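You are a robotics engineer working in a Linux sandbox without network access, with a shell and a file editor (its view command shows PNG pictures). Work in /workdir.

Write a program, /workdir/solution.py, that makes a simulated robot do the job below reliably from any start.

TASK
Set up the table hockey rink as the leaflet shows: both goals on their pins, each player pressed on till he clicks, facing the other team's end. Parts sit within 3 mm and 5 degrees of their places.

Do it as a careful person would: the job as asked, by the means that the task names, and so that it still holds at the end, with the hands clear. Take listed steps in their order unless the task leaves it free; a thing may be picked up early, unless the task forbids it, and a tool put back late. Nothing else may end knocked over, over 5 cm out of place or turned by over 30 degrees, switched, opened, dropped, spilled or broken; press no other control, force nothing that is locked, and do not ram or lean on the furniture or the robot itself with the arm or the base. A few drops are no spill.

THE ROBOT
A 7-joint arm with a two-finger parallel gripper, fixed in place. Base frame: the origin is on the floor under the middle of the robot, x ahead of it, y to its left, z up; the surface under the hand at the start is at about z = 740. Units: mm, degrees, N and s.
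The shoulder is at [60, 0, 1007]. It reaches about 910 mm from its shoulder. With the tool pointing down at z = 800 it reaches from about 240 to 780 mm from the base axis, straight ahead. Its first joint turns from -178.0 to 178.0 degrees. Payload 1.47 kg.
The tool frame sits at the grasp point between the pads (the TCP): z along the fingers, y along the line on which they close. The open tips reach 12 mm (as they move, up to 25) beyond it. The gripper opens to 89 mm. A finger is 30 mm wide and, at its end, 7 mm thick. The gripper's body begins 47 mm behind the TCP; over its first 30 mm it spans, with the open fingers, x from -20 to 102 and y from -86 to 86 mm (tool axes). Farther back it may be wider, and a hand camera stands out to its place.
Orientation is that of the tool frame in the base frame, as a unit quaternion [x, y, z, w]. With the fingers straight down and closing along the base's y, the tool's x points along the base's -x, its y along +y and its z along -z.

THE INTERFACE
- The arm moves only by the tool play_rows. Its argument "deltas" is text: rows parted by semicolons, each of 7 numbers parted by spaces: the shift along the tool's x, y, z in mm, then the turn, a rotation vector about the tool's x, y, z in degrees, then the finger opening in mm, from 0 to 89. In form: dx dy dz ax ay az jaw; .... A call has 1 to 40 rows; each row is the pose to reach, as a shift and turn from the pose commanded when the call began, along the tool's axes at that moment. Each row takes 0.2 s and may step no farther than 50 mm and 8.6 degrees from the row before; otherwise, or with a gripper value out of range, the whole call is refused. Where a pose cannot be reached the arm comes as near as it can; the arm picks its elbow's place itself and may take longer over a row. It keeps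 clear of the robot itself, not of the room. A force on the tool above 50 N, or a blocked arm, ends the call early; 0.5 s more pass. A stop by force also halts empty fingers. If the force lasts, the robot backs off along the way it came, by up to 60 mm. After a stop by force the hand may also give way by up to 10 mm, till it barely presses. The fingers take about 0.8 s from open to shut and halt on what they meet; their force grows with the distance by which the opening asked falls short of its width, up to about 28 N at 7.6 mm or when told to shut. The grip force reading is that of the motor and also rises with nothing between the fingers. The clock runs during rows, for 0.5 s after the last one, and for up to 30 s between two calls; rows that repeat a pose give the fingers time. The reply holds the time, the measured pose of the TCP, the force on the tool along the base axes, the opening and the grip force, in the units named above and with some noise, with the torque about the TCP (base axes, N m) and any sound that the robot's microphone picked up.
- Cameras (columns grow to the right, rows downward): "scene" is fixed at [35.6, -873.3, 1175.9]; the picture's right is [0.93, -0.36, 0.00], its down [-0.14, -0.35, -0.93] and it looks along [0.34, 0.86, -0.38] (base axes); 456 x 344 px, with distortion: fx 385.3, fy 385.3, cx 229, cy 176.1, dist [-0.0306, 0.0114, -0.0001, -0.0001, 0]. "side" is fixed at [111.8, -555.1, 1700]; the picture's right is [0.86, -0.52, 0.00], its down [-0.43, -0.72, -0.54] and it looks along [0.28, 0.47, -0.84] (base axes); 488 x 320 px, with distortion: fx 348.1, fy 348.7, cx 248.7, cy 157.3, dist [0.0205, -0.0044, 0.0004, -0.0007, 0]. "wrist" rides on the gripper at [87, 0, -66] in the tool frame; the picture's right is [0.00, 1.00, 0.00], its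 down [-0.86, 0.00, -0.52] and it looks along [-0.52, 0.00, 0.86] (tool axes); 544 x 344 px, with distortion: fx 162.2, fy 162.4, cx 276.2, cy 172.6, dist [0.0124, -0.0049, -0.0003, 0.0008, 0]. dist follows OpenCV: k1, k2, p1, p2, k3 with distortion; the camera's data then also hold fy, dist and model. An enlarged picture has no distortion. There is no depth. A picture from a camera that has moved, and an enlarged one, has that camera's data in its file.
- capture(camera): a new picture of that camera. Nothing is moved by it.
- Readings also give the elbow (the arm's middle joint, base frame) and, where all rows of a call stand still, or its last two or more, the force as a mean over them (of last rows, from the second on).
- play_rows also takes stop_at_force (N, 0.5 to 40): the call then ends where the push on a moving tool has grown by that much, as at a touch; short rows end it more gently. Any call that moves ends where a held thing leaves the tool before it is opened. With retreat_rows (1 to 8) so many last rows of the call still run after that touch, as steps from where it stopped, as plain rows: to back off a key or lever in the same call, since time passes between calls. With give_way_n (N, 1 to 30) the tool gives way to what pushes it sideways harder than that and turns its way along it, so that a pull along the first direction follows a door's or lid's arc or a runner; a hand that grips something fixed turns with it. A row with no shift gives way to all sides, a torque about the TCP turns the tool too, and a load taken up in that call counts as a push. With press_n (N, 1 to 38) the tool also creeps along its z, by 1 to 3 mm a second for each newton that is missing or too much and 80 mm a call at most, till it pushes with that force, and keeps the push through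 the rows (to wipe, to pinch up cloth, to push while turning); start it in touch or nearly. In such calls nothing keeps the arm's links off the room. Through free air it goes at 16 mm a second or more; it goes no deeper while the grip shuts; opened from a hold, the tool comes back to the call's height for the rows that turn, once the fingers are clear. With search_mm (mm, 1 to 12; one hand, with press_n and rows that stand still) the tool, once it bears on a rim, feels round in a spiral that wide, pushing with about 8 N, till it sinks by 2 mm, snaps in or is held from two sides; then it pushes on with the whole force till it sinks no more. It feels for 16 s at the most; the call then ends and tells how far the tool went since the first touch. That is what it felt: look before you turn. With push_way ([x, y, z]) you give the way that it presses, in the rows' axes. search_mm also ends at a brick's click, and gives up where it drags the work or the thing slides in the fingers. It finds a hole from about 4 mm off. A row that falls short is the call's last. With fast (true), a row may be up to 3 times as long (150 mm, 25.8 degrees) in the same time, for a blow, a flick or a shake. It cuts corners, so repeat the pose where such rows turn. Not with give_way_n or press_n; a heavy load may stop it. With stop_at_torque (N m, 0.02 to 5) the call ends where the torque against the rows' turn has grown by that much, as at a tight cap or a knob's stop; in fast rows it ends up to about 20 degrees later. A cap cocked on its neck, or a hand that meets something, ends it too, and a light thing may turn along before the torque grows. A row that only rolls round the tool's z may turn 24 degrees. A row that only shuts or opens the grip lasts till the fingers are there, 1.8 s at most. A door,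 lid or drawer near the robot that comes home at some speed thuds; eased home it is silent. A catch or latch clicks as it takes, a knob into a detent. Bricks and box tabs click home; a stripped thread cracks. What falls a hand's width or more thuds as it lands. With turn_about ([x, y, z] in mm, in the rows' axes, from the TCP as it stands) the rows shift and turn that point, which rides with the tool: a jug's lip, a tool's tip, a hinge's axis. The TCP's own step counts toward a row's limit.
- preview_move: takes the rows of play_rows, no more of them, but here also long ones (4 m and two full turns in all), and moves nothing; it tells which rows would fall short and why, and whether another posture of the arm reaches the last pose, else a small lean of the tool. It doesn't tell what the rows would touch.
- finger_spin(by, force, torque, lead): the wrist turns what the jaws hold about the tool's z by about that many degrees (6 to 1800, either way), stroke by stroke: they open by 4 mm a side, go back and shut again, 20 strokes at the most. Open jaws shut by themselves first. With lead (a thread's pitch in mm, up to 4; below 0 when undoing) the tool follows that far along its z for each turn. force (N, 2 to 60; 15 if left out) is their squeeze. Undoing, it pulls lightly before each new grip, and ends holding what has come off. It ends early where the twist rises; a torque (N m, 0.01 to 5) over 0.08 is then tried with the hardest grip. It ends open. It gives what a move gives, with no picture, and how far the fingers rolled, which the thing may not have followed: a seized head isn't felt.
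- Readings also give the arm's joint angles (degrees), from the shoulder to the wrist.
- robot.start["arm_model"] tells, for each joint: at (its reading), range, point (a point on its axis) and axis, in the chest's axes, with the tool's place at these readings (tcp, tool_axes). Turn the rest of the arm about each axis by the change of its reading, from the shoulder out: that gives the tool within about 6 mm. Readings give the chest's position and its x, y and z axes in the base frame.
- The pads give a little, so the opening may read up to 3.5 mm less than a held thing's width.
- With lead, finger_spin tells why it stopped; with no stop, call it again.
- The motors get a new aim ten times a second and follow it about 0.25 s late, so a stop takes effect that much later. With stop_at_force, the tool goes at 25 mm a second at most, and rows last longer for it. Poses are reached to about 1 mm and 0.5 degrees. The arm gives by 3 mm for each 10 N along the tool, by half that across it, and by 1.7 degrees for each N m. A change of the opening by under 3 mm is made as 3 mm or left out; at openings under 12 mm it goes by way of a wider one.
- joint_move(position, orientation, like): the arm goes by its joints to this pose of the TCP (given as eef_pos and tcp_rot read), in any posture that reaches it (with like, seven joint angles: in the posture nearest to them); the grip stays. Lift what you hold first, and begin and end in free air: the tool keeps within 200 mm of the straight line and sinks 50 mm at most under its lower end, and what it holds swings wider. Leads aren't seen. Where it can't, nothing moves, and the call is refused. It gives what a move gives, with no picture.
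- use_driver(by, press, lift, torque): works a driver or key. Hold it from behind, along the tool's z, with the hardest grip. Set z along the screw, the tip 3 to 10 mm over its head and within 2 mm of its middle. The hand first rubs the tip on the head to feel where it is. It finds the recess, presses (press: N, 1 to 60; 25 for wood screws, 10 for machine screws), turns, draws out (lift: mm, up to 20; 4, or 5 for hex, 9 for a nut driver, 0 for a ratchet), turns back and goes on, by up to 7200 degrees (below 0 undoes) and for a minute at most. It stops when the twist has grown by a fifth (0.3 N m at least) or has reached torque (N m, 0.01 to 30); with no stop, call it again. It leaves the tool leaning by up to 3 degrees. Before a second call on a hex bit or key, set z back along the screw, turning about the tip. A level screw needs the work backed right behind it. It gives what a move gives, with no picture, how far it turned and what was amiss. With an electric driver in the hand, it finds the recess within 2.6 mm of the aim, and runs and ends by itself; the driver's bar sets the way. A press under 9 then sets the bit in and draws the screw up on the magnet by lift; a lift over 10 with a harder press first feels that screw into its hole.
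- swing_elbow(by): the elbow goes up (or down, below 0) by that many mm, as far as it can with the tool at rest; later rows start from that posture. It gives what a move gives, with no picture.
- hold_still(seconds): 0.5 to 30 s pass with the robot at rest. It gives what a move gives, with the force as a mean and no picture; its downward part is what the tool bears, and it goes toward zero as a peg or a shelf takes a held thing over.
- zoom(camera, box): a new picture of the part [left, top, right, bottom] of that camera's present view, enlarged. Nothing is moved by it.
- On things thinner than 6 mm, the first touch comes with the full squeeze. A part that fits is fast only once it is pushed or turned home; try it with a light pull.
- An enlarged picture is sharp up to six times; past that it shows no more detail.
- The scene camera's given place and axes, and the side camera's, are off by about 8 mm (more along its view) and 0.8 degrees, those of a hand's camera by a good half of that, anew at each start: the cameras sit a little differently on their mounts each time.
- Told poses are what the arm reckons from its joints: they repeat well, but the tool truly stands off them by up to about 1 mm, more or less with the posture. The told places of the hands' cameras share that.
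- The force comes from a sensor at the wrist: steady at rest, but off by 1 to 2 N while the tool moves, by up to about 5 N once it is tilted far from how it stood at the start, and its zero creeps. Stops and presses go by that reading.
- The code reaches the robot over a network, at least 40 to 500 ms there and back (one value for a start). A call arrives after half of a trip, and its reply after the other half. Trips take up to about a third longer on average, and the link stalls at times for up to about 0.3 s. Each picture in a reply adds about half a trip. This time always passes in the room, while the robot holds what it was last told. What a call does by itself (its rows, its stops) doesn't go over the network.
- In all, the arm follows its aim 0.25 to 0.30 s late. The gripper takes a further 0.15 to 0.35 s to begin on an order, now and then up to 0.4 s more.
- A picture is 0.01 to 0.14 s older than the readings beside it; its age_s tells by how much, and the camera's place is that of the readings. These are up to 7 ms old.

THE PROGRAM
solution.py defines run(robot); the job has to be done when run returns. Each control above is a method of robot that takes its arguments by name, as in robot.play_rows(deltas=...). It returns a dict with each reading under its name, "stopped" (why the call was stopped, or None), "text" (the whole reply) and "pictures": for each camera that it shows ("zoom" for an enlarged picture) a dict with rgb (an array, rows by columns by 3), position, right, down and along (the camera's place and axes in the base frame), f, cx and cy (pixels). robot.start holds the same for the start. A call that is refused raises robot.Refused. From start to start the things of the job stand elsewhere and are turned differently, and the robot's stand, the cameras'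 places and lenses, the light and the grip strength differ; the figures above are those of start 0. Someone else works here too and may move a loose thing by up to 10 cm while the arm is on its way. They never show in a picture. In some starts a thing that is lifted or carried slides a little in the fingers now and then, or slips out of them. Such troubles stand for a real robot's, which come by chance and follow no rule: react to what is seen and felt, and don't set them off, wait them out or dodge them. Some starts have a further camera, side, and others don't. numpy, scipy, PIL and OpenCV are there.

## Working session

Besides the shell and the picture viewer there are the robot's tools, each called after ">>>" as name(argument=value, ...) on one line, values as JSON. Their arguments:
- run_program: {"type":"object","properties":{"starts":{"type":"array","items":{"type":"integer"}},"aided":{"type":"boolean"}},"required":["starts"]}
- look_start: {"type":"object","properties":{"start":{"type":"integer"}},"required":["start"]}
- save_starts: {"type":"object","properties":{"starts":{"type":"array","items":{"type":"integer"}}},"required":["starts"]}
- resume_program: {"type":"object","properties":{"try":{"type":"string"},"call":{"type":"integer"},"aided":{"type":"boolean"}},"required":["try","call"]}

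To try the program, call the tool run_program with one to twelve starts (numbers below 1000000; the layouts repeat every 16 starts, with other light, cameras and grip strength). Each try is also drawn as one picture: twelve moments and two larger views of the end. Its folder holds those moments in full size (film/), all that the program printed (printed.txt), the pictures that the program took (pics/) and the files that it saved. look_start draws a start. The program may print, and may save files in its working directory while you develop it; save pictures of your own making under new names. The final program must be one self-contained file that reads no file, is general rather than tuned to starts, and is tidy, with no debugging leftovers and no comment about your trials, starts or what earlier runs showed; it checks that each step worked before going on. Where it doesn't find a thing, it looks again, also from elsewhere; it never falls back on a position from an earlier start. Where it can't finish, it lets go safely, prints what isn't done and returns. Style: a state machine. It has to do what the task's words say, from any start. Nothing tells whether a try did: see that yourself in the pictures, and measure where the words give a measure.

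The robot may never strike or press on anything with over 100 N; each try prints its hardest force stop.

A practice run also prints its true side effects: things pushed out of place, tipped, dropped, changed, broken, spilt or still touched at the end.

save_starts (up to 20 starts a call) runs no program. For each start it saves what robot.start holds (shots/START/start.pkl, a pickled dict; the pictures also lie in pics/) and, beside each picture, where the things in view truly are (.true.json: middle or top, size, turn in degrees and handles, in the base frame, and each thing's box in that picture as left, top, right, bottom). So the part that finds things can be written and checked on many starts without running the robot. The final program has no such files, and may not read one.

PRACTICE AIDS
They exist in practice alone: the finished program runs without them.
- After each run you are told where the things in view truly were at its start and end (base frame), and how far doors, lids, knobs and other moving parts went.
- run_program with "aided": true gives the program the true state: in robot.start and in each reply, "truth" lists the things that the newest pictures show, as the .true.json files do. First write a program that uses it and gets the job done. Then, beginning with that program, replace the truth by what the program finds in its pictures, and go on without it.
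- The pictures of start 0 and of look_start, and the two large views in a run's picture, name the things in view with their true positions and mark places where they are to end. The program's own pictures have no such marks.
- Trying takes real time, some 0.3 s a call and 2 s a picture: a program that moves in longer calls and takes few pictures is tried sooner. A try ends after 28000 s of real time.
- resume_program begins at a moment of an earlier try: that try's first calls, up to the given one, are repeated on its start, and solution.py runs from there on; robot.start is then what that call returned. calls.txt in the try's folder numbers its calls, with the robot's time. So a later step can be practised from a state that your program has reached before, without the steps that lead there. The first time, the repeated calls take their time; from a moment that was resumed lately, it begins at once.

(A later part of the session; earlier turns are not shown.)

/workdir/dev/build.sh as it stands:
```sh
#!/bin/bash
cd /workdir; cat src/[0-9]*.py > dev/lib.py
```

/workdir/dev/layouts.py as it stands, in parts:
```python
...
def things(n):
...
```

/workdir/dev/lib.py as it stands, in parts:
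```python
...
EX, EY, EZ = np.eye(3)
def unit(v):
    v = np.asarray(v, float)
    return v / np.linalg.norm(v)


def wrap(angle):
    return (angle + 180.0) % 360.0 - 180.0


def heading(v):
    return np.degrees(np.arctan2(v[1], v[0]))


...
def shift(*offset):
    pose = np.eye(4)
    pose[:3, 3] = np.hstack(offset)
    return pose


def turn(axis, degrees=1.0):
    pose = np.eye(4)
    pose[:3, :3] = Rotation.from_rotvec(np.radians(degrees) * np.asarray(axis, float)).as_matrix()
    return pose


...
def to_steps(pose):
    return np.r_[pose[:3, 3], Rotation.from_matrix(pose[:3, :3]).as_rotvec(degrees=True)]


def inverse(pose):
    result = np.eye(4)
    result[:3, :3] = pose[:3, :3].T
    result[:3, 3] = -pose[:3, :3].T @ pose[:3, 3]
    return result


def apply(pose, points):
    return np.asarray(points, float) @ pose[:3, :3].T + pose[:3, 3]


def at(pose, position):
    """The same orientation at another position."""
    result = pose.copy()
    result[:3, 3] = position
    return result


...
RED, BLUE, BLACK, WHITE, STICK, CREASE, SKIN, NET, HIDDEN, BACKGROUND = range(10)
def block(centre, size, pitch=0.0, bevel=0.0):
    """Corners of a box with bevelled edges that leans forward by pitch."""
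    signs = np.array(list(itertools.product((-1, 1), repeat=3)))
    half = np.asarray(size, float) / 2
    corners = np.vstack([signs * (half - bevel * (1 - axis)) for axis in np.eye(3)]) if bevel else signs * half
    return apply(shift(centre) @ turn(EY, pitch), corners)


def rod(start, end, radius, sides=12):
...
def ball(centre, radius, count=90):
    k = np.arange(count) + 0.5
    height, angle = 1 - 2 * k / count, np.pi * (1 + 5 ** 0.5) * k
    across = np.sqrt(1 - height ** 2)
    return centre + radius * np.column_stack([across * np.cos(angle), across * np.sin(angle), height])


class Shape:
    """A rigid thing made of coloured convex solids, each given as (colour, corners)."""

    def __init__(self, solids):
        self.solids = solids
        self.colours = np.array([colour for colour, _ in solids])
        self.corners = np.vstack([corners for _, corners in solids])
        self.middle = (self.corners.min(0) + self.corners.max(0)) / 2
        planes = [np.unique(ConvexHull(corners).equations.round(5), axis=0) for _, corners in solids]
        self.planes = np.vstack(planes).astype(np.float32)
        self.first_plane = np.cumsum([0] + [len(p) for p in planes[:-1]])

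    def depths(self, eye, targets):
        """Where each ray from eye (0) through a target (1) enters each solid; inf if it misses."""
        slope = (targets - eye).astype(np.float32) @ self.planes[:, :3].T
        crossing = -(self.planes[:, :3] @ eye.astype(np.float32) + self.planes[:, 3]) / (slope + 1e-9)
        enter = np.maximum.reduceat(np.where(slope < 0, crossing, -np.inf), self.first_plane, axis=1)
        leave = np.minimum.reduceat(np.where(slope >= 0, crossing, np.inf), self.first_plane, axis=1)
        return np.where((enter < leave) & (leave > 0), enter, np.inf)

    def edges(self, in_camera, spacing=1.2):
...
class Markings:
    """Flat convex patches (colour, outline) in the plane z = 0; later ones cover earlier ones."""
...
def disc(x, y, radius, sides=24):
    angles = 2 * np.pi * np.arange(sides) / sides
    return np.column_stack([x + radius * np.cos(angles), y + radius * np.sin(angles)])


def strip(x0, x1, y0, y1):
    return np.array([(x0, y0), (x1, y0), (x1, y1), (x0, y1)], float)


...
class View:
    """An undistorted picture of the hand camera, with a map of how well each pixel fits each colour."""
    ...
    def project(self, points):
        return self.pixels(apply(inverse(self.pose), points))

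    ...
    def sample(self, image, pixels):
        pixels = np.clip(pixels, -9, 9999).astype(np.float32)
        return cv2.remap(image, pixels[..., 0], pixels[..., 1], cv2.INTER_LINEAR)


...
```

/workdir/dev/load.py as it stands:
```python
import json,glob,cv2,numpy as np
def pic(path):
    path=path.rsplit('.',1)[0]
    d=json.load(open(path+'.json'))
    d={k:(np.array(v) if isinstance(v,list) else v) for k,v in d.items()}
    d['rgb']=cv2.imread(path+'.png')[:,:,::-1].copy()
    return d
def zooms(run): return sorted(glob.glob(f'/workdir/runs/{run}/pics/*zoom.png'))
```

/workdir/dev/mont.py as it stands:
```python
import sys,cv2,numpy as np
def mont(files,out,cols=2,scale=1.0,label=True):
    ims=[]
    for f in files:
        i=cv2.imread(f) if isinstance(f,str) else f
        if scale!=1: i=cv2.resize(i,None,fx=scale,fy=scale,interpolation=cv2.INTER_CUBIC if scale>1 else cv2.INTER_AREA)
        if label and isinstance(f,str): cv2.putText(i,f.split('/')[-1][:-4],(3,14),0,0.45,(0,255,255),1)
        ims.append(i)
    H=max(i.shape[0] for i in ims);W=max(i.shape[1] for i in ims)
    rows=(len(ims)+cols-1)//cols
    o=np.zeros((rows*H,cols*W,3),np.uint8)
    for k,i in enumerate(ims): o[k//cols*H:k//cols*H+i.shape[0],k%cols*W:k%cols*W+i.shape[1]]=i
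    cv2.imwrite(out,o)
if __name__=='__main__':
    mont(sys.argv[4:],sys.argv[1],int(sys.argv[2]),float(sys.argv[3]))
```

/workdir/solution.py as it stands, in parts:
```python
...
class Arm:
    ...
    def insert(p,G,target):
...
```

View /workdir/v/a.png

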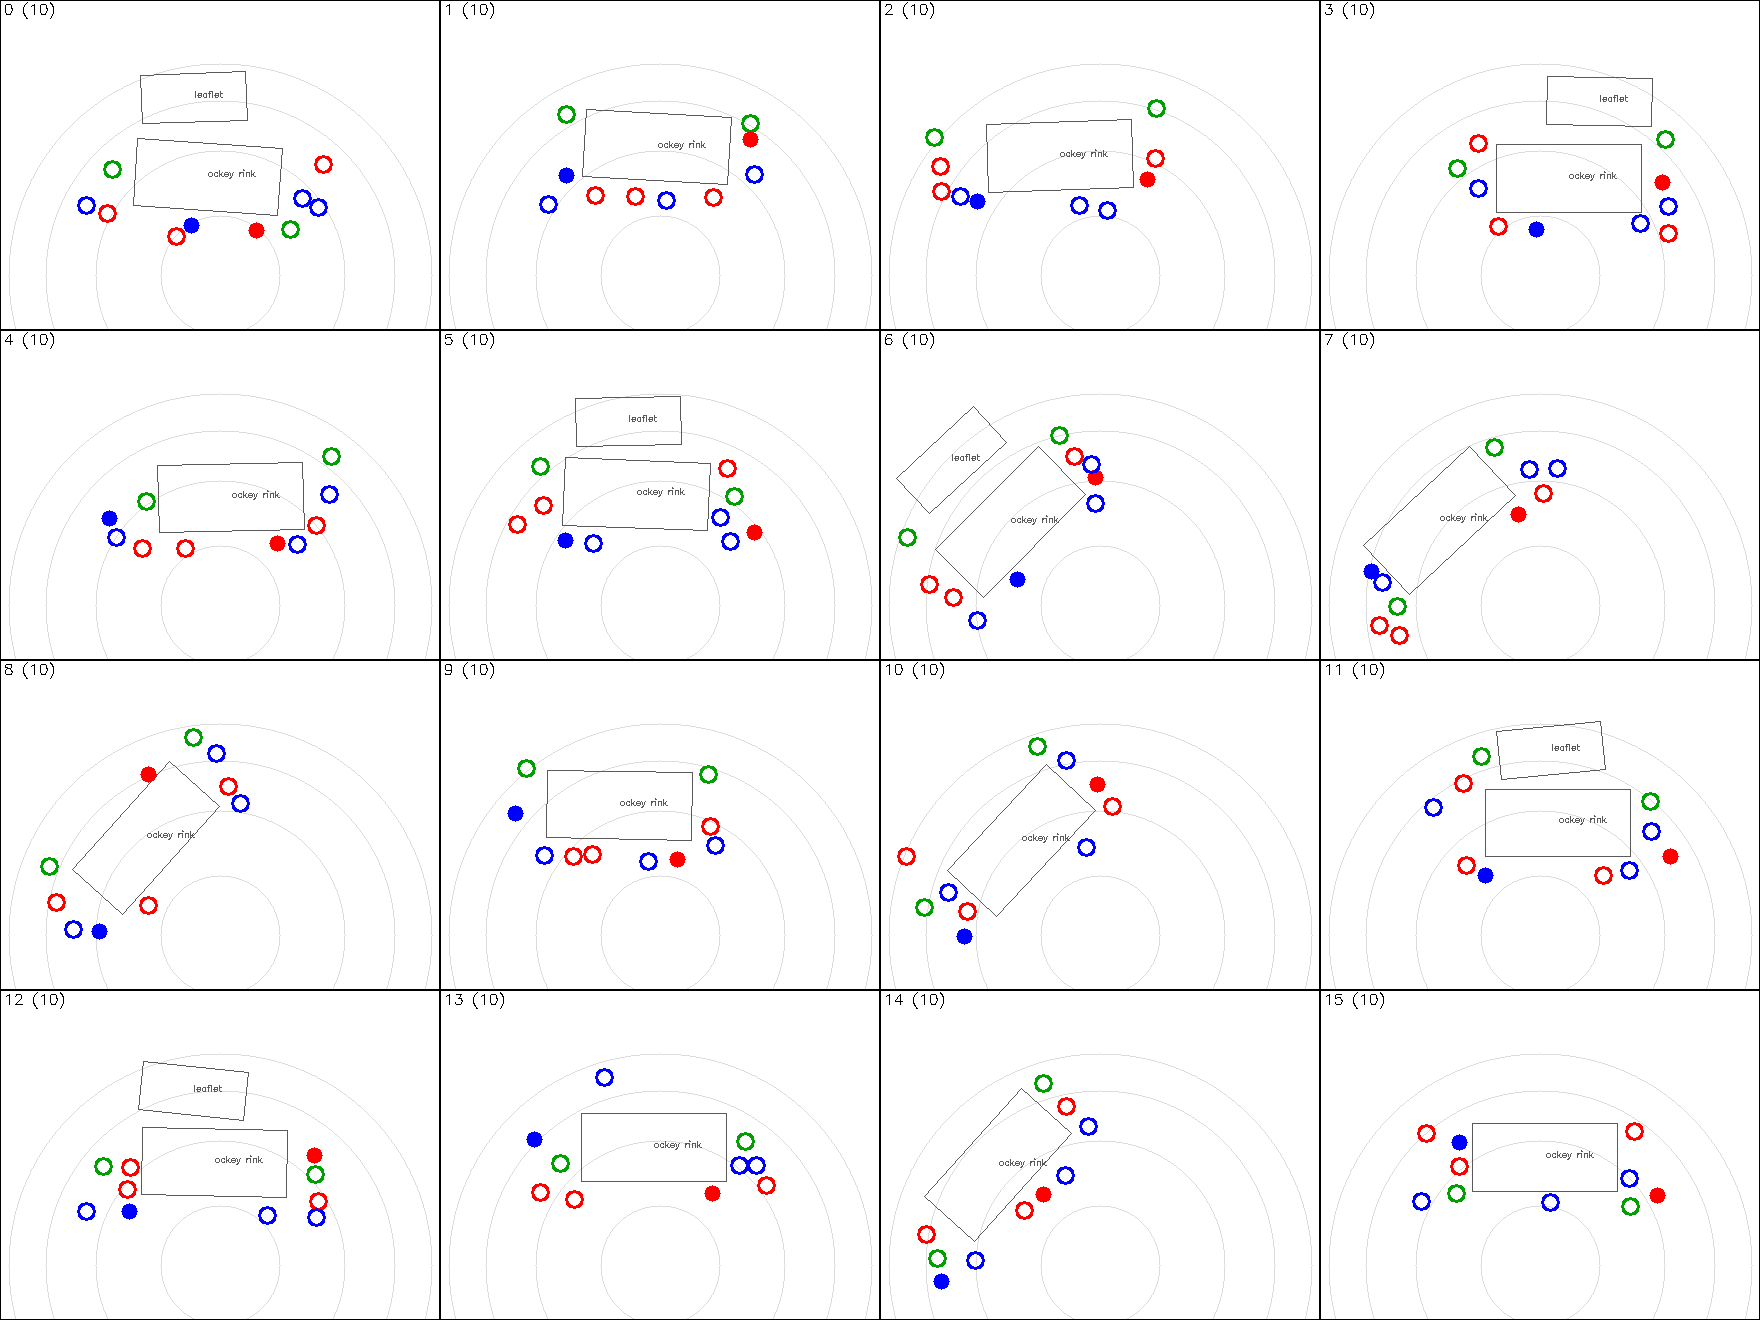

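```bash
cd /workdir; python3 - <<'EOF'
import pickle,numpy as np,json,sys
sys.path.insert(0,'dev')
s=pickle.load(open('shots/0/start.pkl','rb'))
print(s.keys()); print(s['arm_model'])
for n in (1,6,9,1001,77777):
    s=pickle.load(open(f'shots/{n}/start.pkl','rb')); print(n,s['eef_pos'],s['tcp_rot'],s['joint angles'],s['chest position'],s['chest axes'])
from layouts import things
for n in range(16):
    far=[(t['name'].replace('hockey ',''),round(np.hypot(t['centre'][0]-60,t['centre'][1])),round((t['yaw']-np.degrees(np.arctan2(t['centre'][1],t['centre'][0]-60))+180)%360-180)) for t in things(n) if 'hockey' in t['name'] and 'rink' not in t['name'] and 'leaf' not in t['name']]
    print(n,[f for f in far if f[1]>690 or f[1]<230])
EOF
```

```text
dict_keys(['stopped', 'text', 'time', 'eef_pos', 'tcp_rot', 'wrist_force', 'moment', 'width', 'grip_force', 'joint angles', 'elbow', 'chest position', 'chest axes', 'pictures', 'arm_model'])
{'at': [-89.88, -51.51, 45.37, 120.75, 34.32, 98.68, 128.38], 'range': [[-175.0, 175.0], [-116.0, 118.0], [-175.0, 175.0], [-3.0, 181.0], [-175.0, 175.0], [-95.0, 178.0], [-175.0, 175.0]], 'point': [[60.0, 0.0, 0.0], [60.0, 0.0, 0.0], [59.5, 229.3, 182.3], [96.9, 206.5, 211.2], [335.1, -24.0, 327.3], [335.1, -24.0, 327.3], [382.5, -83.9, 230.6]], 'axis': [[0.0, 0.0, 1.0], [1.0, 0.002, 0.0], [-0.0016, 0.7828, 0.6223], [0.7016, 0.4443, -0.557], [0.6132, -0.7747, 0.1544], [0.7841, 0.6206, 0.0], [0.0022, -0.0028, -1.0]], 'slides': [False, False, False, False, False, False, False], 'tcp': [382.8, -84.3, 80.8], 'tool_axes': [[-1.0, 0.0003, -0.0022], [0.0003, 1.0, -0.0028], [0.0022, -0.0028, -1.0]]}
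1 [458.6, 64.0, 1039.2] [0.0, 1.0, 0.001, 0.0] [91.5, -42.6, -60.6, 117.7, -36.1, 87.1, -139.0] [0.3, 0.0, 1007.2] [[1.0, 0.0004, 0.0], [-0.0004, 1.0, 0.0], [0.0, 0.0, 1.0]]
6 [332.7, 326.9, 990.8] [0.0, 1.0, 0.0, 0.0] [49.1, -9.2, 1.0, 123.0, 0.2, 66.2, -130.0] [0.0, 0.0, 1007.1] [[1.0, 0.0, 0.0], [0.0, 1.0, 0.0], [0.0, 0.0, 1.0]]
9 [423.4, 117.8, 1048.3] [0.0, 1.0, 0.0, -0.001] [90.0, -38.7, -53.6, 120.6, -30.3, 85.6, -134.0] [0.0, 0.1, 1007.1] [[1.0, 0.0004, 0.0], [-0.0004, 1.0, 0.0], [0.0, 0.0, 1.0]]
1001 [410.5, 341.7, 1047.0] [-0.001, 1.0, 0.0, -0.001] [42.7, 2.0, 1.6, 101.4, 0.0, 76.6, -135.8] [0.0, 0.1, 1006.9] [[1.0, 0.0, 0.0], [0.0, 1.0, 0.0], [0.0, 0.0, 1.0]]
77777 [380.1, 50.5, 1095.0] [0.0, 1.0, 0.0, 0.0] [81.6, -50.8, -43.1, 120.9, -32.5, 99.3, -134.9] [0.1, 0.0, 1006.9] [[1.0, 0.0004, 0.0], [-0.0004, 1.0, 0.0], [0.0, 0.0, 1.0]]
0 [('red goalie', 229, 104), ('blue goalie', 229, -154)]
1 [('goal', 743, 55), ('goal', 706, -132)]
2 [('goal', 861, -43), ('goal', 703, 92), ('red skater', 718, 146), ('red skater', 772, -100)]
3 [('goal', 738, -123), ('blue goalie', 182, -8)]
4 [('goal', 744, 118)]
5 [('goal', 732, -90)]
6 [('goal', 817, -119), ('goal', 697, 95)]
7 []
8 [('goal', 736, 37), ('goal', 799, 122), ('red goalie', 705, -26), ('blue skater', 726, -161)]
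9 [('goal', 854, -146), ('blue goalie', 756, -58)]
10 [('goal', 712, 51), ('goal', 795, 84), ('red skater', 834, -94), ('blue skater', 710, 131)]
11 [('goal', 754, 134), ('goal', 693, 58)]
12 []
13 [('blue goalie', 713, 13), ('blue skater', 782, -108)]
14 [('goal', 760, 168), ('red skater', 705, -25)]
15 [('red skater', 694, -58)]
```

```bash
cd /workdir; sed -i 's/maps\[BLUE\] = .*/maps[BLUE] = ramp((b - np.maximum(r, g)) \/ (b + 25), 0.25, 0.42)/' src/30_view.py; dev/build.sh; cd dev; python3 - <<'EOF'
from lib import *
from load import *
from mont import mont
Z=zooms('006_start15'); M=np.load('mount15.npy'); R=shift(491.34,-20.14,774.4)@turn(EZ,-90.32)
for z in Z[:16]:
    p=pic(z); print(z[-14:],round(p['f']),round(p['cx']),round(p['cy']),p['position'].round(),p['along'].round(2))
ims=[]
for k,h in ((0,19.7),(4,0)):
    v=View(pic(Z[k]),M)
    g=np.stack(np.meshgrid(np.arange(-320,320,.5),np.arange(160,-160,-.5)),-1); P=apply(R,np.dstack([g,np.full(g.shape[:2],h)]))
    im=np.clip(v.sample(v.rgb,v.project(P)),0,255).astype(np.uint8)[:,:,::-1].copy()
    for x in range(-300,301,20): cv2.line(im,(640+2*x,0),(640+2*x,12 if x%100 else 25),(0,255,0))
    cv2.rectangle(im,(640-480,320-270),(640+480,320+270),(0,255,0)); cv2.rectangle(im,(640-460,320-250),(640+460,320+250),(255,0,255))
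    ims.append(im)
mont(ims,'../v/a.png',1)
EOF
```

```text
s/004_zoom.png 244 274 243 [ 655.  -28. 1054.] [-0.72  0.03 -0.69]
s/006_zoom.png 244 272 244 [546. 124. 983.] [-0.5  -0.13 -0.85]
s/009_zoom.png 244 274 243 [ 544. -169.  983.] [-0.48  0.17 -0.86]
s/011_zoom.png 244 272 241 [ 508. -100.  963.] [-0.17 -0.48 -0.86]
s/015_zoom.png 244 272 242 [505.  60. 963.] [-0.13  0.5  -0.86]
s/019_zoom.png 245 274 199 [470. 192. 952.] [ 0.13 -0.5  -0.86]
s/023_zoom.png 245 274 198 [ 463. -229.  952.] [ 0.17  0.49 -0.86]
s/027_zoom.png 245 274 222 [429.  22. 976.] [ 0.44 -0.28 -0.85]
s/031_zoom.png 245 273 219 [424. -55. 977.] [ 0.45  0.24 -0.86]
s/036_zoom.png 245 272 220 [472. -18. 989.] [-0.11  0.   -0.99]
s/038_zoom.png 245 272 220 [490. -40. 989.] [-0.01 -0.1  -0.99]
s/042_zoom.png 245 274 220 [ 484. -174.  926.] [ 0.04  0.83 -0.56]
s/045_zoom.png 488 271 52 [525.  45. 876.] [-0.16  0.49 -0.86]
s/046_zoom.png 974 269 -69 [525.  44. 876.] [-0.16  0.49 -0.86]
s/048_zoom.png 488 274 53 [592. 178. 876.] [-0.49 -0.16 -0.85]
s/049_zoom.png 974 276 -66 [592. 178. 876.] [-0.49 -0.16 -0.85]
```

View /workdir/v/a.png

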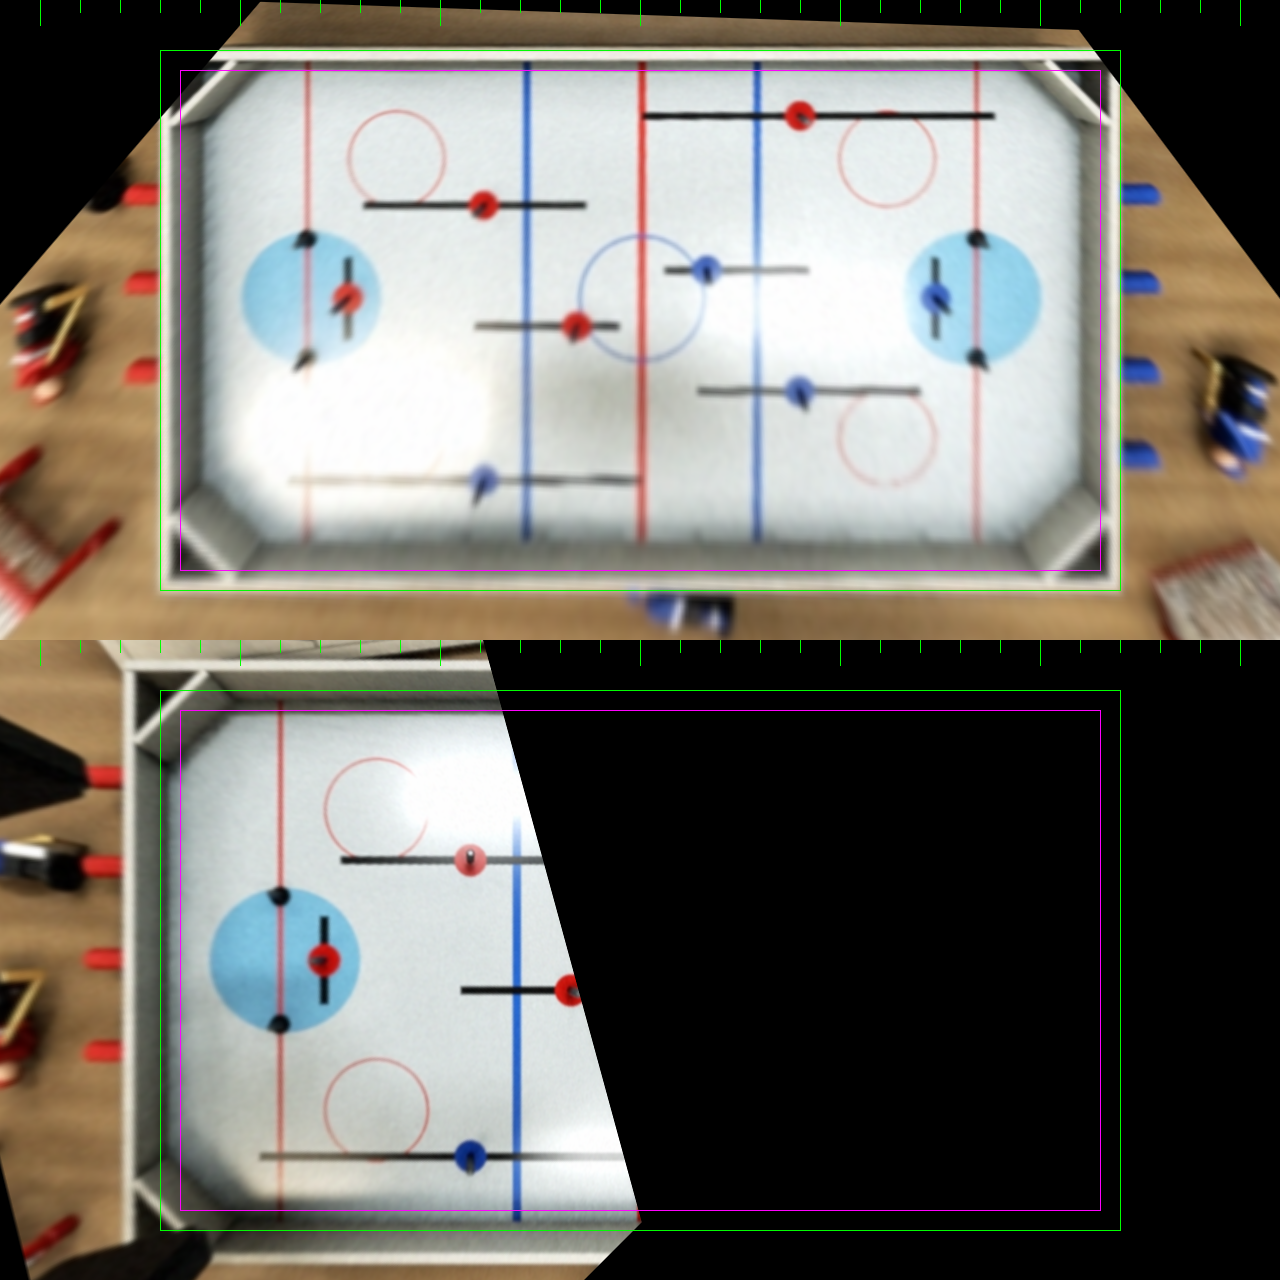

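```bash
cd /workdir; cat > src/40_arm.py <<'EOF'
# ---------------------------------------------------------------- the arm

SHOULDER = np.array([60.0, 0.0, 1007.0])
WIDE_OPEN = 89.0


class Setback(Exception):
    """A step did not work."""


def bearing(point):
    return heading(np.asarray(point)[:2] - SHOULDER[:2])


def span(point):
    return float(np.linalg.norm(np.asarray(point)[:2] - SHOULDER[:2]))


def around_base(angle, distance, z):
    return np.r_[SHOULDER[:2] + distance * turn(EZ, angle)[:2, 0], z]


def pointing_down(yaw, lean=0.0):
    """Tool orientation with the camera on the side yaw; a lean swings the fingers toward that side."""
    return turn(EZ, yaw) @ turn(EX, 180) @ turn(EY, lean)


def yaw_of(tool):
    """Yaw of the upright tool orientation that is nearest to this one."""
    return np.degrees(np.arctan2(tool[1, 0] + tool[0, 1], tool[0, 0] - tool[1, 1]))


def twist_of(tool):
    """How far the camera side is turned away from pointing outward; the last joint turns against it."""
    return wrap(yaw_of(tool) - bearing(tool[:3, 3]))


def blend(start, end, fractions, sweep):
    """Tool poses between two, turning the way that keeps the last joint within its range.

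    The way is straight or, with sweep, goes round the base."""
    ends = np.array([(*p[:3, 3], bearing(p[:3, 3]), span(p[:3, 3]), bearing(p[:3, 3]) + twist_of(p))
                     for p in (start, end)])
    first, last = (turn(EZ, -yaw) @ at(pose, 0) for yaw, pose in zip(ends[:, 5], (start, end)))
    lean = to_steps(inverse(first) @ last)[3:]
    poses = []
    for t in fractions:
        x, y, z, angle, distance, yaw = (1 - t) * ends[0] + t * ends[1]
        poses.append(at(turn(EZ, yaw) @ first @ turn(t * lean), around_base(angle, distance, z) if sweep else (x, y, z)))
    return poses


def subdivide(poses, step, angle, sweep=False):
    """The path through the poses, after the first, in steps of at most so many mm and degrees."""
    path = []
    for start, end in zip(poses, poses[1:]):
        probes = blend(start, end, np.linspace(0, 1, 5), sweep)
        gaps = np.array([np.linalg.norm(to_steps(inverse(a) @ b).reshape(2, 3), axis=1)
                         for a, b in zip(probes, probes[1:])])
        count = max(1, int(np.ceil(len(gaps) * (gaps / (step, angle)).max())))
        path += blend(start, end, np.arange(1, count + 1) / count, sweep)
    return path


def tip_length(opening):
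    """How far the finger tips reach beyond the TCP; they swing on an arc."""
    return np.sqrt(54.7 ** 2 - (opening / 2 - 9.5) ** 2) - 30


def gripper_boxes(opening):
    """Finger tips, fingers, knuckles, body, camera and flange as (low, high) corners in the tool frame."""
    tip, half = tip_length(opening), opening / 2
    return np.array([((-15, -half - 7, tip - 17), (15, half + 7, tip)),
                     ((-15, -half - 15, tip - 45), (15, half + 15, tip - 17)),
                     ((-18, -half - 30, -47), (18, half + 30, tip - 45)),
                     ((-20, -half - 42, -77), (20, half + 42, -47)),
                     ((-38, -55, -160), (38, 55, -72)),
                     ((20, -20, -100), (104, 20, -47)),
                     ((-45, -45, -290), (45, 45, -160))])


def corners_of(box):
    return np.array(list(itertools.product(*np.transpose(box))))


class Chain:
    """The arm's joints: tells beforehand which poses it reaches, elbow up, and where its links then are."""

    ELBOW, WRIST, MOVING = 3, 5, [0, 1, 3, 4, 5, 6]

    def __init__(self, start, tool):
        model = start["arm_model"]
        self.zero, self.tool = np.array(model["at"]), tool
        self.points = np.array(model["point"]) + start["chest position"]
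        self.axes = np.array([unit(axis) for axis in model["axis"]])
        self.low, self.high = np.array(model["range"]).T + [[5], [-5]]
        self.low[[self.ELBOW, self.WRIST]] = 38, 12

    def forward(self, angles):
        frame = np.tile(np.eye(4), (len(angles), 1, 1))
        step, points, axes = frame.copy(), [], []
        for point, axis, change in zip(self.points, self.axes, np.radians(angles - self.zero).T):
            points.append(frame[:, :3, :3] @ point + frame[:, :3, 3])
            axes.append(frame[:, :3, :3] @ axis)
            step[:, :3, :3] = Rotation.from_rotvec(np.outer(change, axis)).as_matrix()
            step[:, :3, 3] = point - step[:, :3, :3] @ point
            frame = frame @ step
        return frame @ self.tool, np.stack(points, 1), np.stack(axes, 1)

    def solve(self, poses):
        """For each pose the joint angles, whether they reach it, and the places of the joints."""
        poses, lever = np.array(poses), 200.0
        angles = np.array([(bearing(p[:3, 3]), 20, 0, 100, 0, 70, -twist_of(p)) for p in poses])
        for _ in range(24):
            angles = np.clip(angles, self.low, self.high)
            tools, points, axes = self.forward(angles)
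            tilt = Rotation.from_matrix(poses[:, :3, :3] @ tools[:, :3, :3].transpose(0, 2, 1)).as_rotvec()
            errors = np.c_[poses[:, :3, 3] - tools[:, :3, 3], lever * tilt]
            rates = np.concatenate([np.cross(axes, tools[:, None, :3, 3] - points), lever * axes], 2)[:, self.MOVING]
            change = np.linalg.solve(rates @ rates.transpose(0, 2, 1) + 60 * np.eye(6), rates @ errors[..., None])[..., 0]
            angles[:, self.MOVING] += np.degrees(change / np.maximum(1, np.abs(change).max(1, keepdims=True) / 0.4))
        return angles, np.linalg.norm(errors, axis=1) < 1.0, points


class Arm:
    """Moves the tool to poses in the base frame and keeps the last readings."""

    def __init__(self, robot):
        self.robot = robot
        self.opening, self.clicks = WIDE_OPEN, 0
        self.note(robot.start)
        self.chain = Chain(robot.start, self.pose)

    def note(self, reply):
        self.pose = shift(reply["eef_pos"])
        self.pose[:3, :3] = Rotation.from_quat(reply["tcp_rot"]).as_matrix()
        self.angles, self.elbow = np.array(reply["joint angles"]), reply["elbow"]
        self.width, self.stopped = reply["width"], reply["stopped"]
        self.force = np.array(reply.get("mean force", reply["wrist_force"]), float)
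        self.clicks += any(sound in str(reply.get("heard")) for sound in ("snap", "click"))

    def rows(self, origin, path):
        return ";".join(" ".join(f"{v:.3f}" for v in (*to_steps(inverse(origin) @ pose), self.opening))
                        for pose in path)

    def play(self, path, **options):
        """Follows the path and comes to rest; tells whether it got through."""
        path = path + path[-1:] * 2
        origin = self.pose
        while path:
            count = next((k for k, pose in enumerate(path[:40])
                          if np.linalg.norm(to_steps(inverse(origin) @ pose)[3:]) > 150), min(len(path), 40))
            self.note(self.robot.play_rows(deltas=self.rows(origin, path[:count]), **options))
            origin, path = path[count - 1], path[count:]
            if self.stopped or not self.is_at(origin, 20):
                return False
        return True

    def is_at(self, pose, within):
        error = to_steps(inverse(self.pose) @ pose)
        return np.linalg.norm(error[:3]) < within and np.linalg.norm(error[3:]) < max(within / 2, 1.0)

    def move(self, *poses, step=30.0, sweep=False, within=2.5):
        if not self.play(subdivide([self.pose, *poses], step, 7.5, sweep)):
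            raise Setback("the arm did not get through")
        for _ in range(2):
            if not self.is_at(poses[-1], within):
                self.play(subdivide([self.pose, poses[-1]], 10, 7.5))
        if not self.is_at(poses[-1], 4):
            raise Setback("the arm fell short")

    def feel(self, pose, force, step):
        """Goes toward the pose; tells whether it touched something on the way."""
        self.play(subdivide([self.pose, pose], step, 3), stop_at_force=force)
        return bool(self.stopped)

    def nudge(self, offset):
        self.play([shift(offset) @ self.pose])

    def grip(self, opening):
        self.opening = opening
        self.play([self.pose] * 2)

    def jump(self, pose):
        """Goes to the pose by the joints, into the elbow-up posture."""
        self.note(self.robot.joint_move(position=pose[:3, 3].tolist(),
                                        orientation=Rotation.from_matrix(pose[:3, :3]).as_quat().tolist(),
                                        like=self.chain.solve([pose])[0][0].tolist()))

    def raise_elbow(self):
        if self.chain.solve([self.pose])[2][0, Chain.ELBOW, 2] - self.elbow[2] > 25:
            self.note(self.robot.swing_elbow(by=250))
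EOF
python3 - <<'EOF'
import re
p='/workdir/src/20_shapes.py'; s=open(p).read()
s=s.replace('''        self.first_plane = np.cumsum([0] + [len(p) for p in planes[:-1]])
''','''        self.first_plane = np.cumsum([0] + [len(p) for p in planes[:-1]])
        self.box = np.array([self.corners.min(0), self.corners.max(0)])

    def filling(self, spacing):
        """Points of a grid that lie in the shape or just on it."""
        axes = [np.linspace(low, high, int((high - low) / spacing) + 2) for low, high in self.box.T]
        grid = np.stack(np.meshgrid(*axes), -1).reshape(-1, 3).astype(np.float32)
        outside = np.maximum.reduceat(grid @ self.planes[:, :3].T + self.planes[:, 3], self.first_plane, axis=1)
        return grid[outside.min(1) < 0.35 * spacing]
''')
open(p,'w').write(s)
EOF
cat > src/25_kit.py <<'EOF'
# ---------------------------------------------------------------- the kit (mm; x is the way a part faces)

ICE_HEIGHT, BOARD_HEIGHT, PIN_HEIGHT = 34.3, 19.7, 15.0
RINK_HALF, ICE_HALF, CORNER_CUT = np.array([240.0, 135.0]), np.array([235.0, 130.0]), 30.0
GOAL_LINE, POST_SPREAD, GOALIE_LINE = 180.0, 32.0, 158.0
RED_SKATER_PINS = ((85.0, 98.0), (-85.0, 50.0), (-35.0, -15.0))
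RED_SKATER_GROOVES = ((0.0, 190.0), (-150.0, -30.0), (-90.0, -12.0))
RED_PINS = RED_SKATER_PINS + ((-GOALIE_LINE, 0.0),)
SIDES = ((1, RED), (-1, BLUE))
PLAYER_HEIGHT = 63.0
LEAFLET_WIDTH, LEAFLET_LENGTH, LEAFLET_LEAN = 420.0, 297.0, 27.0


def rink_markings():
    """The print on the ice; red defends the end at negative x."""
    lines, tops = [(RED, strip(-2, 2, -120, 120))], []
    for side, team in SIDES:
        lines += [(CREASE, side * disc(-177.5, 0, 37, 48)), (BLUE, side * strip(60, 64, -120, 120)),
                  (RED, side * strip(-GOAL_LINE - 1.15, -GOAL_LINE + 1.15, -120, 120))]
        tops.append((BLACK, side * strip(-GOALIE_LINE - 1.9, -GOALIE_LINE + 1.9, -22, 22)))
        for (_, y), (x0, x1) in zip(RED_SKATER_PINS, RED_SKATER_GROOVES):
            tops.append((BLACK, side * strip(x0, x1, y - 1.9, y + 1.9)))
        tops += [(team, side * disc(x, y, 8)) for x, y in RED_PINS]
        tops += [(BLACK, side * disc(-GOAL_LINE, y, 5.1, 12)) for y in (POST_SPREAD, -POST_SPREAD)]
    return Markings(lines + tops)


def rink_handles():
    return [(team, rod((-side * 241, side * y, -17), (-side * 291, side * y, -17), 6.5))
            for side, team in SIDES for y in (98, 50, 0, -50)]


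def rink_obstacles():
    """Points on the boards, the handles and the pins."""
    points = []
    for x, y in itertools.product((-1, 1), repeat=2):
        sign = np.array([x, y])
        for a, b in ((RINK_HALF * (0, 1), RINK_HALF), (RINK_HALF * (1, 0), RINK_HALF)):
            points += [segment((*sign * a, z), (*sign * b, z)) for z in (BOARD_HEIGHT, 6, -8, -22)]
        rim = (ICE_HALF * (0, 1), ICE_HALF - (CORNER_CUT, 0), ICE_HALF - (0, CORNER_CUT), ICE_HALF * (1, 0))
        for a, b in zip(rim, rim[1:]):
            points += [segment((*sign * a, z), (*sign * b, z)) for z in (BOARD_HEIGHT, 7)]
    for _, corners in rink_handles():
        points += [segment(a, b) for a, b in zip(corners[:12:2], corners[12::2])]
    for (side, _), (x, y) in itertools.product(SIDES, RED_PINS + ((-GOAL_LINE, POST_SPREAD), (-GOAL_LINE, -POST_SPREAD))):
        points += [np.c_[side * disc(x, y, radius, 4), np.full(4, z)] for radius, z in ((5, 2), (2, 8), (2, PIN_HEIGHT))]
    return np.vstack(points)


def player_shape(team, goalie):
    solids = [(BLACK, rod((0, 0, 0), (0, 0, 3.8), 10.8, 20)), (BLACK, rod((0, 0, 3), (0, 0, 18), 6.1)),
              (BLACK, block((0, 0, 22.5), (12.2, 18.5, 11), bevel=2.1)),
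              (team, block((-0.2, 0, 38.8), (13, 20, 21.4), bevel=2.4)),
              (WHITE, block((-0.2, 0, 32.4), (14.6, 20.9, 3), bevel=0.8)),
              (WHITE if goalie else team, ball((0, 0, 56.7), 6.5)), (SKIN, ball((2, 0, 54.6), 5.9, 40))]
    for shoulder, elbow, wrist in (((-0.5, -10.1, 45.8), (5.5, -9.6, 38.6), (10.9, -3, 29.7)),
                                   ((-0.5, 9.5, 46), (4.9, 11.4, 37.4), (11, 2.9, 36))):
        solids += [(team, rod(shoulder, elbow, 2.9, 8)), (team, rod(elbow, wrist, 2.9, 8))]
    if goalie:
        solids += [(WHITE, block((8.8, y, 14.8), (5.8, 9.2, 21.5), bevel=1.2)) for y in (-5, 5)]
        solids += [(STICK, rod((11.3, 4.1, 38.5), (16.7, -7.8, 5.9), 1.1, 6)),
                   (STICK, block((17.4, 0, 4.4), (1.8, 19, 6)))]
    else:
        for y in (-5.2, 5.2):
            solids += [(team, rod((0, y, 3), (0, y, 18), 3.6, 10)), (WHITE, rod((0, y, 9.3), (0, y, 11.6), 4, 10))]
        solids += [(STICK, rod((11, 4.2, 38.9), (24.5, -8.4, 2.6), 1.1, 6)),
                   (STICK, block((24.1, -0.7, 3.6), (1.8, 15.4, 4.6)))]
    return Shape(solids)


def goal_shape():
    solids = [(RED, rod((0, -POST_SPREAD, 41.4), (0, POST_SPREAD, 41.4), 3.1)),
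              (RED, block((-34, 0, 1.6), (2.8, 66, 3))),
              (NET, block((-17.1, 0, 41.8), (34.2, 64.6, 1.2))), (NET, block((-33.6, 0, 22.7), (1.2, 64.6, 39.4)))]
    for y in (-POST_SPREAD, POST_SPREAD):
        solids += [(RED, rod((0, y, 10), (0, y, 44), 3.5)), (RED, rod((0, y, 0.3), (0, y, 14.4), 5)),
                   (RED, block((-17, y, 1.6), (34, 2.8, 3))), (NET, block((-17.1, 0.99 * y, 22.7), (34.2, 1.2, 39.4)))]
    return Shape(solids)


class Kind:
    """A sort of part, with the ways it can lie, where it is held, and where the TCP is to seat it."""

    def __init__(self, name, colour, shape, attitudes, waist, crown):
        self.name, self.colour, self.shape, self.attitudes = name, colour, shape, attitudes
        self.waist, self.crown = np.array(waist, float), np.array(crown, float)
        self.is_goal = name == "goal"
        self.filling = shape.filling(4.5)


def make_kinds():
    player_attitudes = [np.eye(4)] + [turn(EY, 90) @ turn(EZ, roll) for roll in range(0, 360, 45)]
    goal_attitudes = [turn(EY, a) for a in (0, 90, 180, 270)] + [turn(EX, a) for a in (90, 270)]
    kinds = [Kind("goal", RED, goal_shape(), goal_attitudes, (-19, 0, 32), (-20, 0, 42))]
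    for (team, colour), role in itertools.product((("red", RED), ("blue", BLUE)), ("goalie", "skater")):
        shape = player_shape(colour, role == "goalie")
        kinds.append(Kind(f"{team} {role}", colour, shape, player_attitudes, (2, 0, 45), (2, 0, 55)))
    return {kind.name: kind for kind in kinds}


def leaflet_steps():
    """The leaflet's steps in order, each a list of (kind, pose on the rink)."""
    ends = {"red": np.eye(4), "blue": turn(EZ, 180)}
    steps = [[(KINDS["goal"], end @ shift(-GOAL_LINE, 0, 0)) for end in ends.values()],
             [(KINDS[f"{team} goalie"], end @ shift(-GOALIE_LINE, 0, 0)) for team, end in ends.items()]]
    return steps + [[(KINDS[f"{team} skater"], end @ shift(x, y, 0)) for x, y in RED_SKATER_PINS]
                    for team, end in ends.items()]


KINDS = make_kinds()
MARKINGS = rink_markings()
HANDLES = rink_handles()
RINK_OBSTACLES = rink_obstacles()
EOF
python3 - <<'EOF'
p='/workdir/src/20_shapes.py'; s=open(p).read()
s=s.replace('''class Shape:''','''def segment(start, end, spacing=6.0):
    return np.linspace(start, end, int(np.linalg.norm(np.subtract(end, start)) / spacing) + 2)


class Shape:''')
open(p,'w').write(s)
EOF
dev/build.sh; cd dev; python3 - <<'EOF'
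import time,pickle
t=time.time()
from lib import *
print(time.time()-t,len(RINK_OBSTACLES),{k:len(v.filling) for k,v in KINDS.items()})
np.set_printoptions(precision=1,suppress=True)
class R: pass
r=R(); r.start=pickle.load(open('../shots/0/start.pkl','rb')); a=Arm(r)
s=pickle.load(open('../shots/6/start.pkl','rb')); r.start=s; b=Arm(r)
print(a.chain.solve([b.pose])[:2], b.angles)
P=[at(pointing_down(tw,l),(60+s,0,z)) for s,z,l,tw in ((180,800,0,0),(200,800,0,0),(220,800,0,90),(700,800,0,0),(720,800,0,160),(850,780,45,0),(860,780,60,0),(450,825,70,90),(450,825,70,-120),(450,825,70,60),(550,825,80,90),(600,825,70,0),(450,825,70,0),(300,825,70,140))]
t=time.time(); q,ok,pts=a.chain.solve(P*20); print(time.time()-t)
for p,x,o,w in zip(P,q,ok,pts): print(p[:3,3],round(twist_of(p)),x,o,w[5])
EOF
```

```text
0.4220855236053467 2184 {'goal': 536, 'red goalie': 332, 'red skater': 311, 'blue goalie': 332, 'blue skater': 311}
(array([[  50.1,   -9.3,    0. ,  123.1,    0. ,   66.2, -129.9]]), array([ True])) [  49.1   -9.2    1.   123.     0.2   66.2 -130. ]
0.021811485290527344
[240.   0. 800.] 0 [  0.2 -56.2   0.  186.3  -0.1  50.    0.2] False [ 181.2    0.4 1110.6]
[260.   0. 800.] 0 [  0.1 -42.5   0.  181.9  -0.1  40.7   0.2] False [ 202.3    0.4 1078.8]
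[280.   0. 800.] 90 [  0.1 -33.9   0.  178.1  -0.   35.7 -89.9] False [ 211.5    0.3 1056.6]
[760.   0. 800.] 0 [ 0.1 59.5  0.  53.6 -0.1 66.8  0.1] True [ 684.4    0.5 1046.6]
[780.   0. 800.] 160 [  -0.    69.1    0.    36.3    0.1   74.6 -160. ] False [ 702.4   -0.4 1036.2]
[910.   0. 780.] 0 [ 0.  74.9  0.  49.8 -0.4 10.3  0.4] False [682.1   0.1 901. ]
[920.   0. 780.] 0 [ -6.7  80.2   0.   41.1 -78.7  -5.8  75.2] False [686.  -73.8 892.9]
[510.   0. 825.] 90 [ -26.8   34.9    0.   112.1   57.2   86.8 -150.8] True [ 472.4 -208.8  972.1]
[510.   0. 825.] -120 [ 20.8  50.3   0.   83.4 -38.3 106.8 151.5] True [583.5 198.6 972.5]
[510.   0. 825.] 60 [ -27.2   21.2    0.   136.1   84.6   70.5 -155.9] True [ 378.7 -164.1  974.9]
[610.   0. 825.] 90 [ -24.8   54.7    0.    83.8   64.7   98.2 -142.6] True [ 563.2 -232.2  927.7]
[660.   0. 825.] 0 [   0.1   24.5    0.   128.3 -179.8   42.2  179.9] False [454.6   0.6 982.5]
[510.   0. 825.] 0 [   0.2    5.5    0.   159.4 -179.8   54.2  179.9] False [304.2   0.7 983.1]
[360.   0. 825.] 140 [ -18.    35.     0.   110.2   21.1  102.5 -167.4] True [ 506.8 -145.7  979.4]
```

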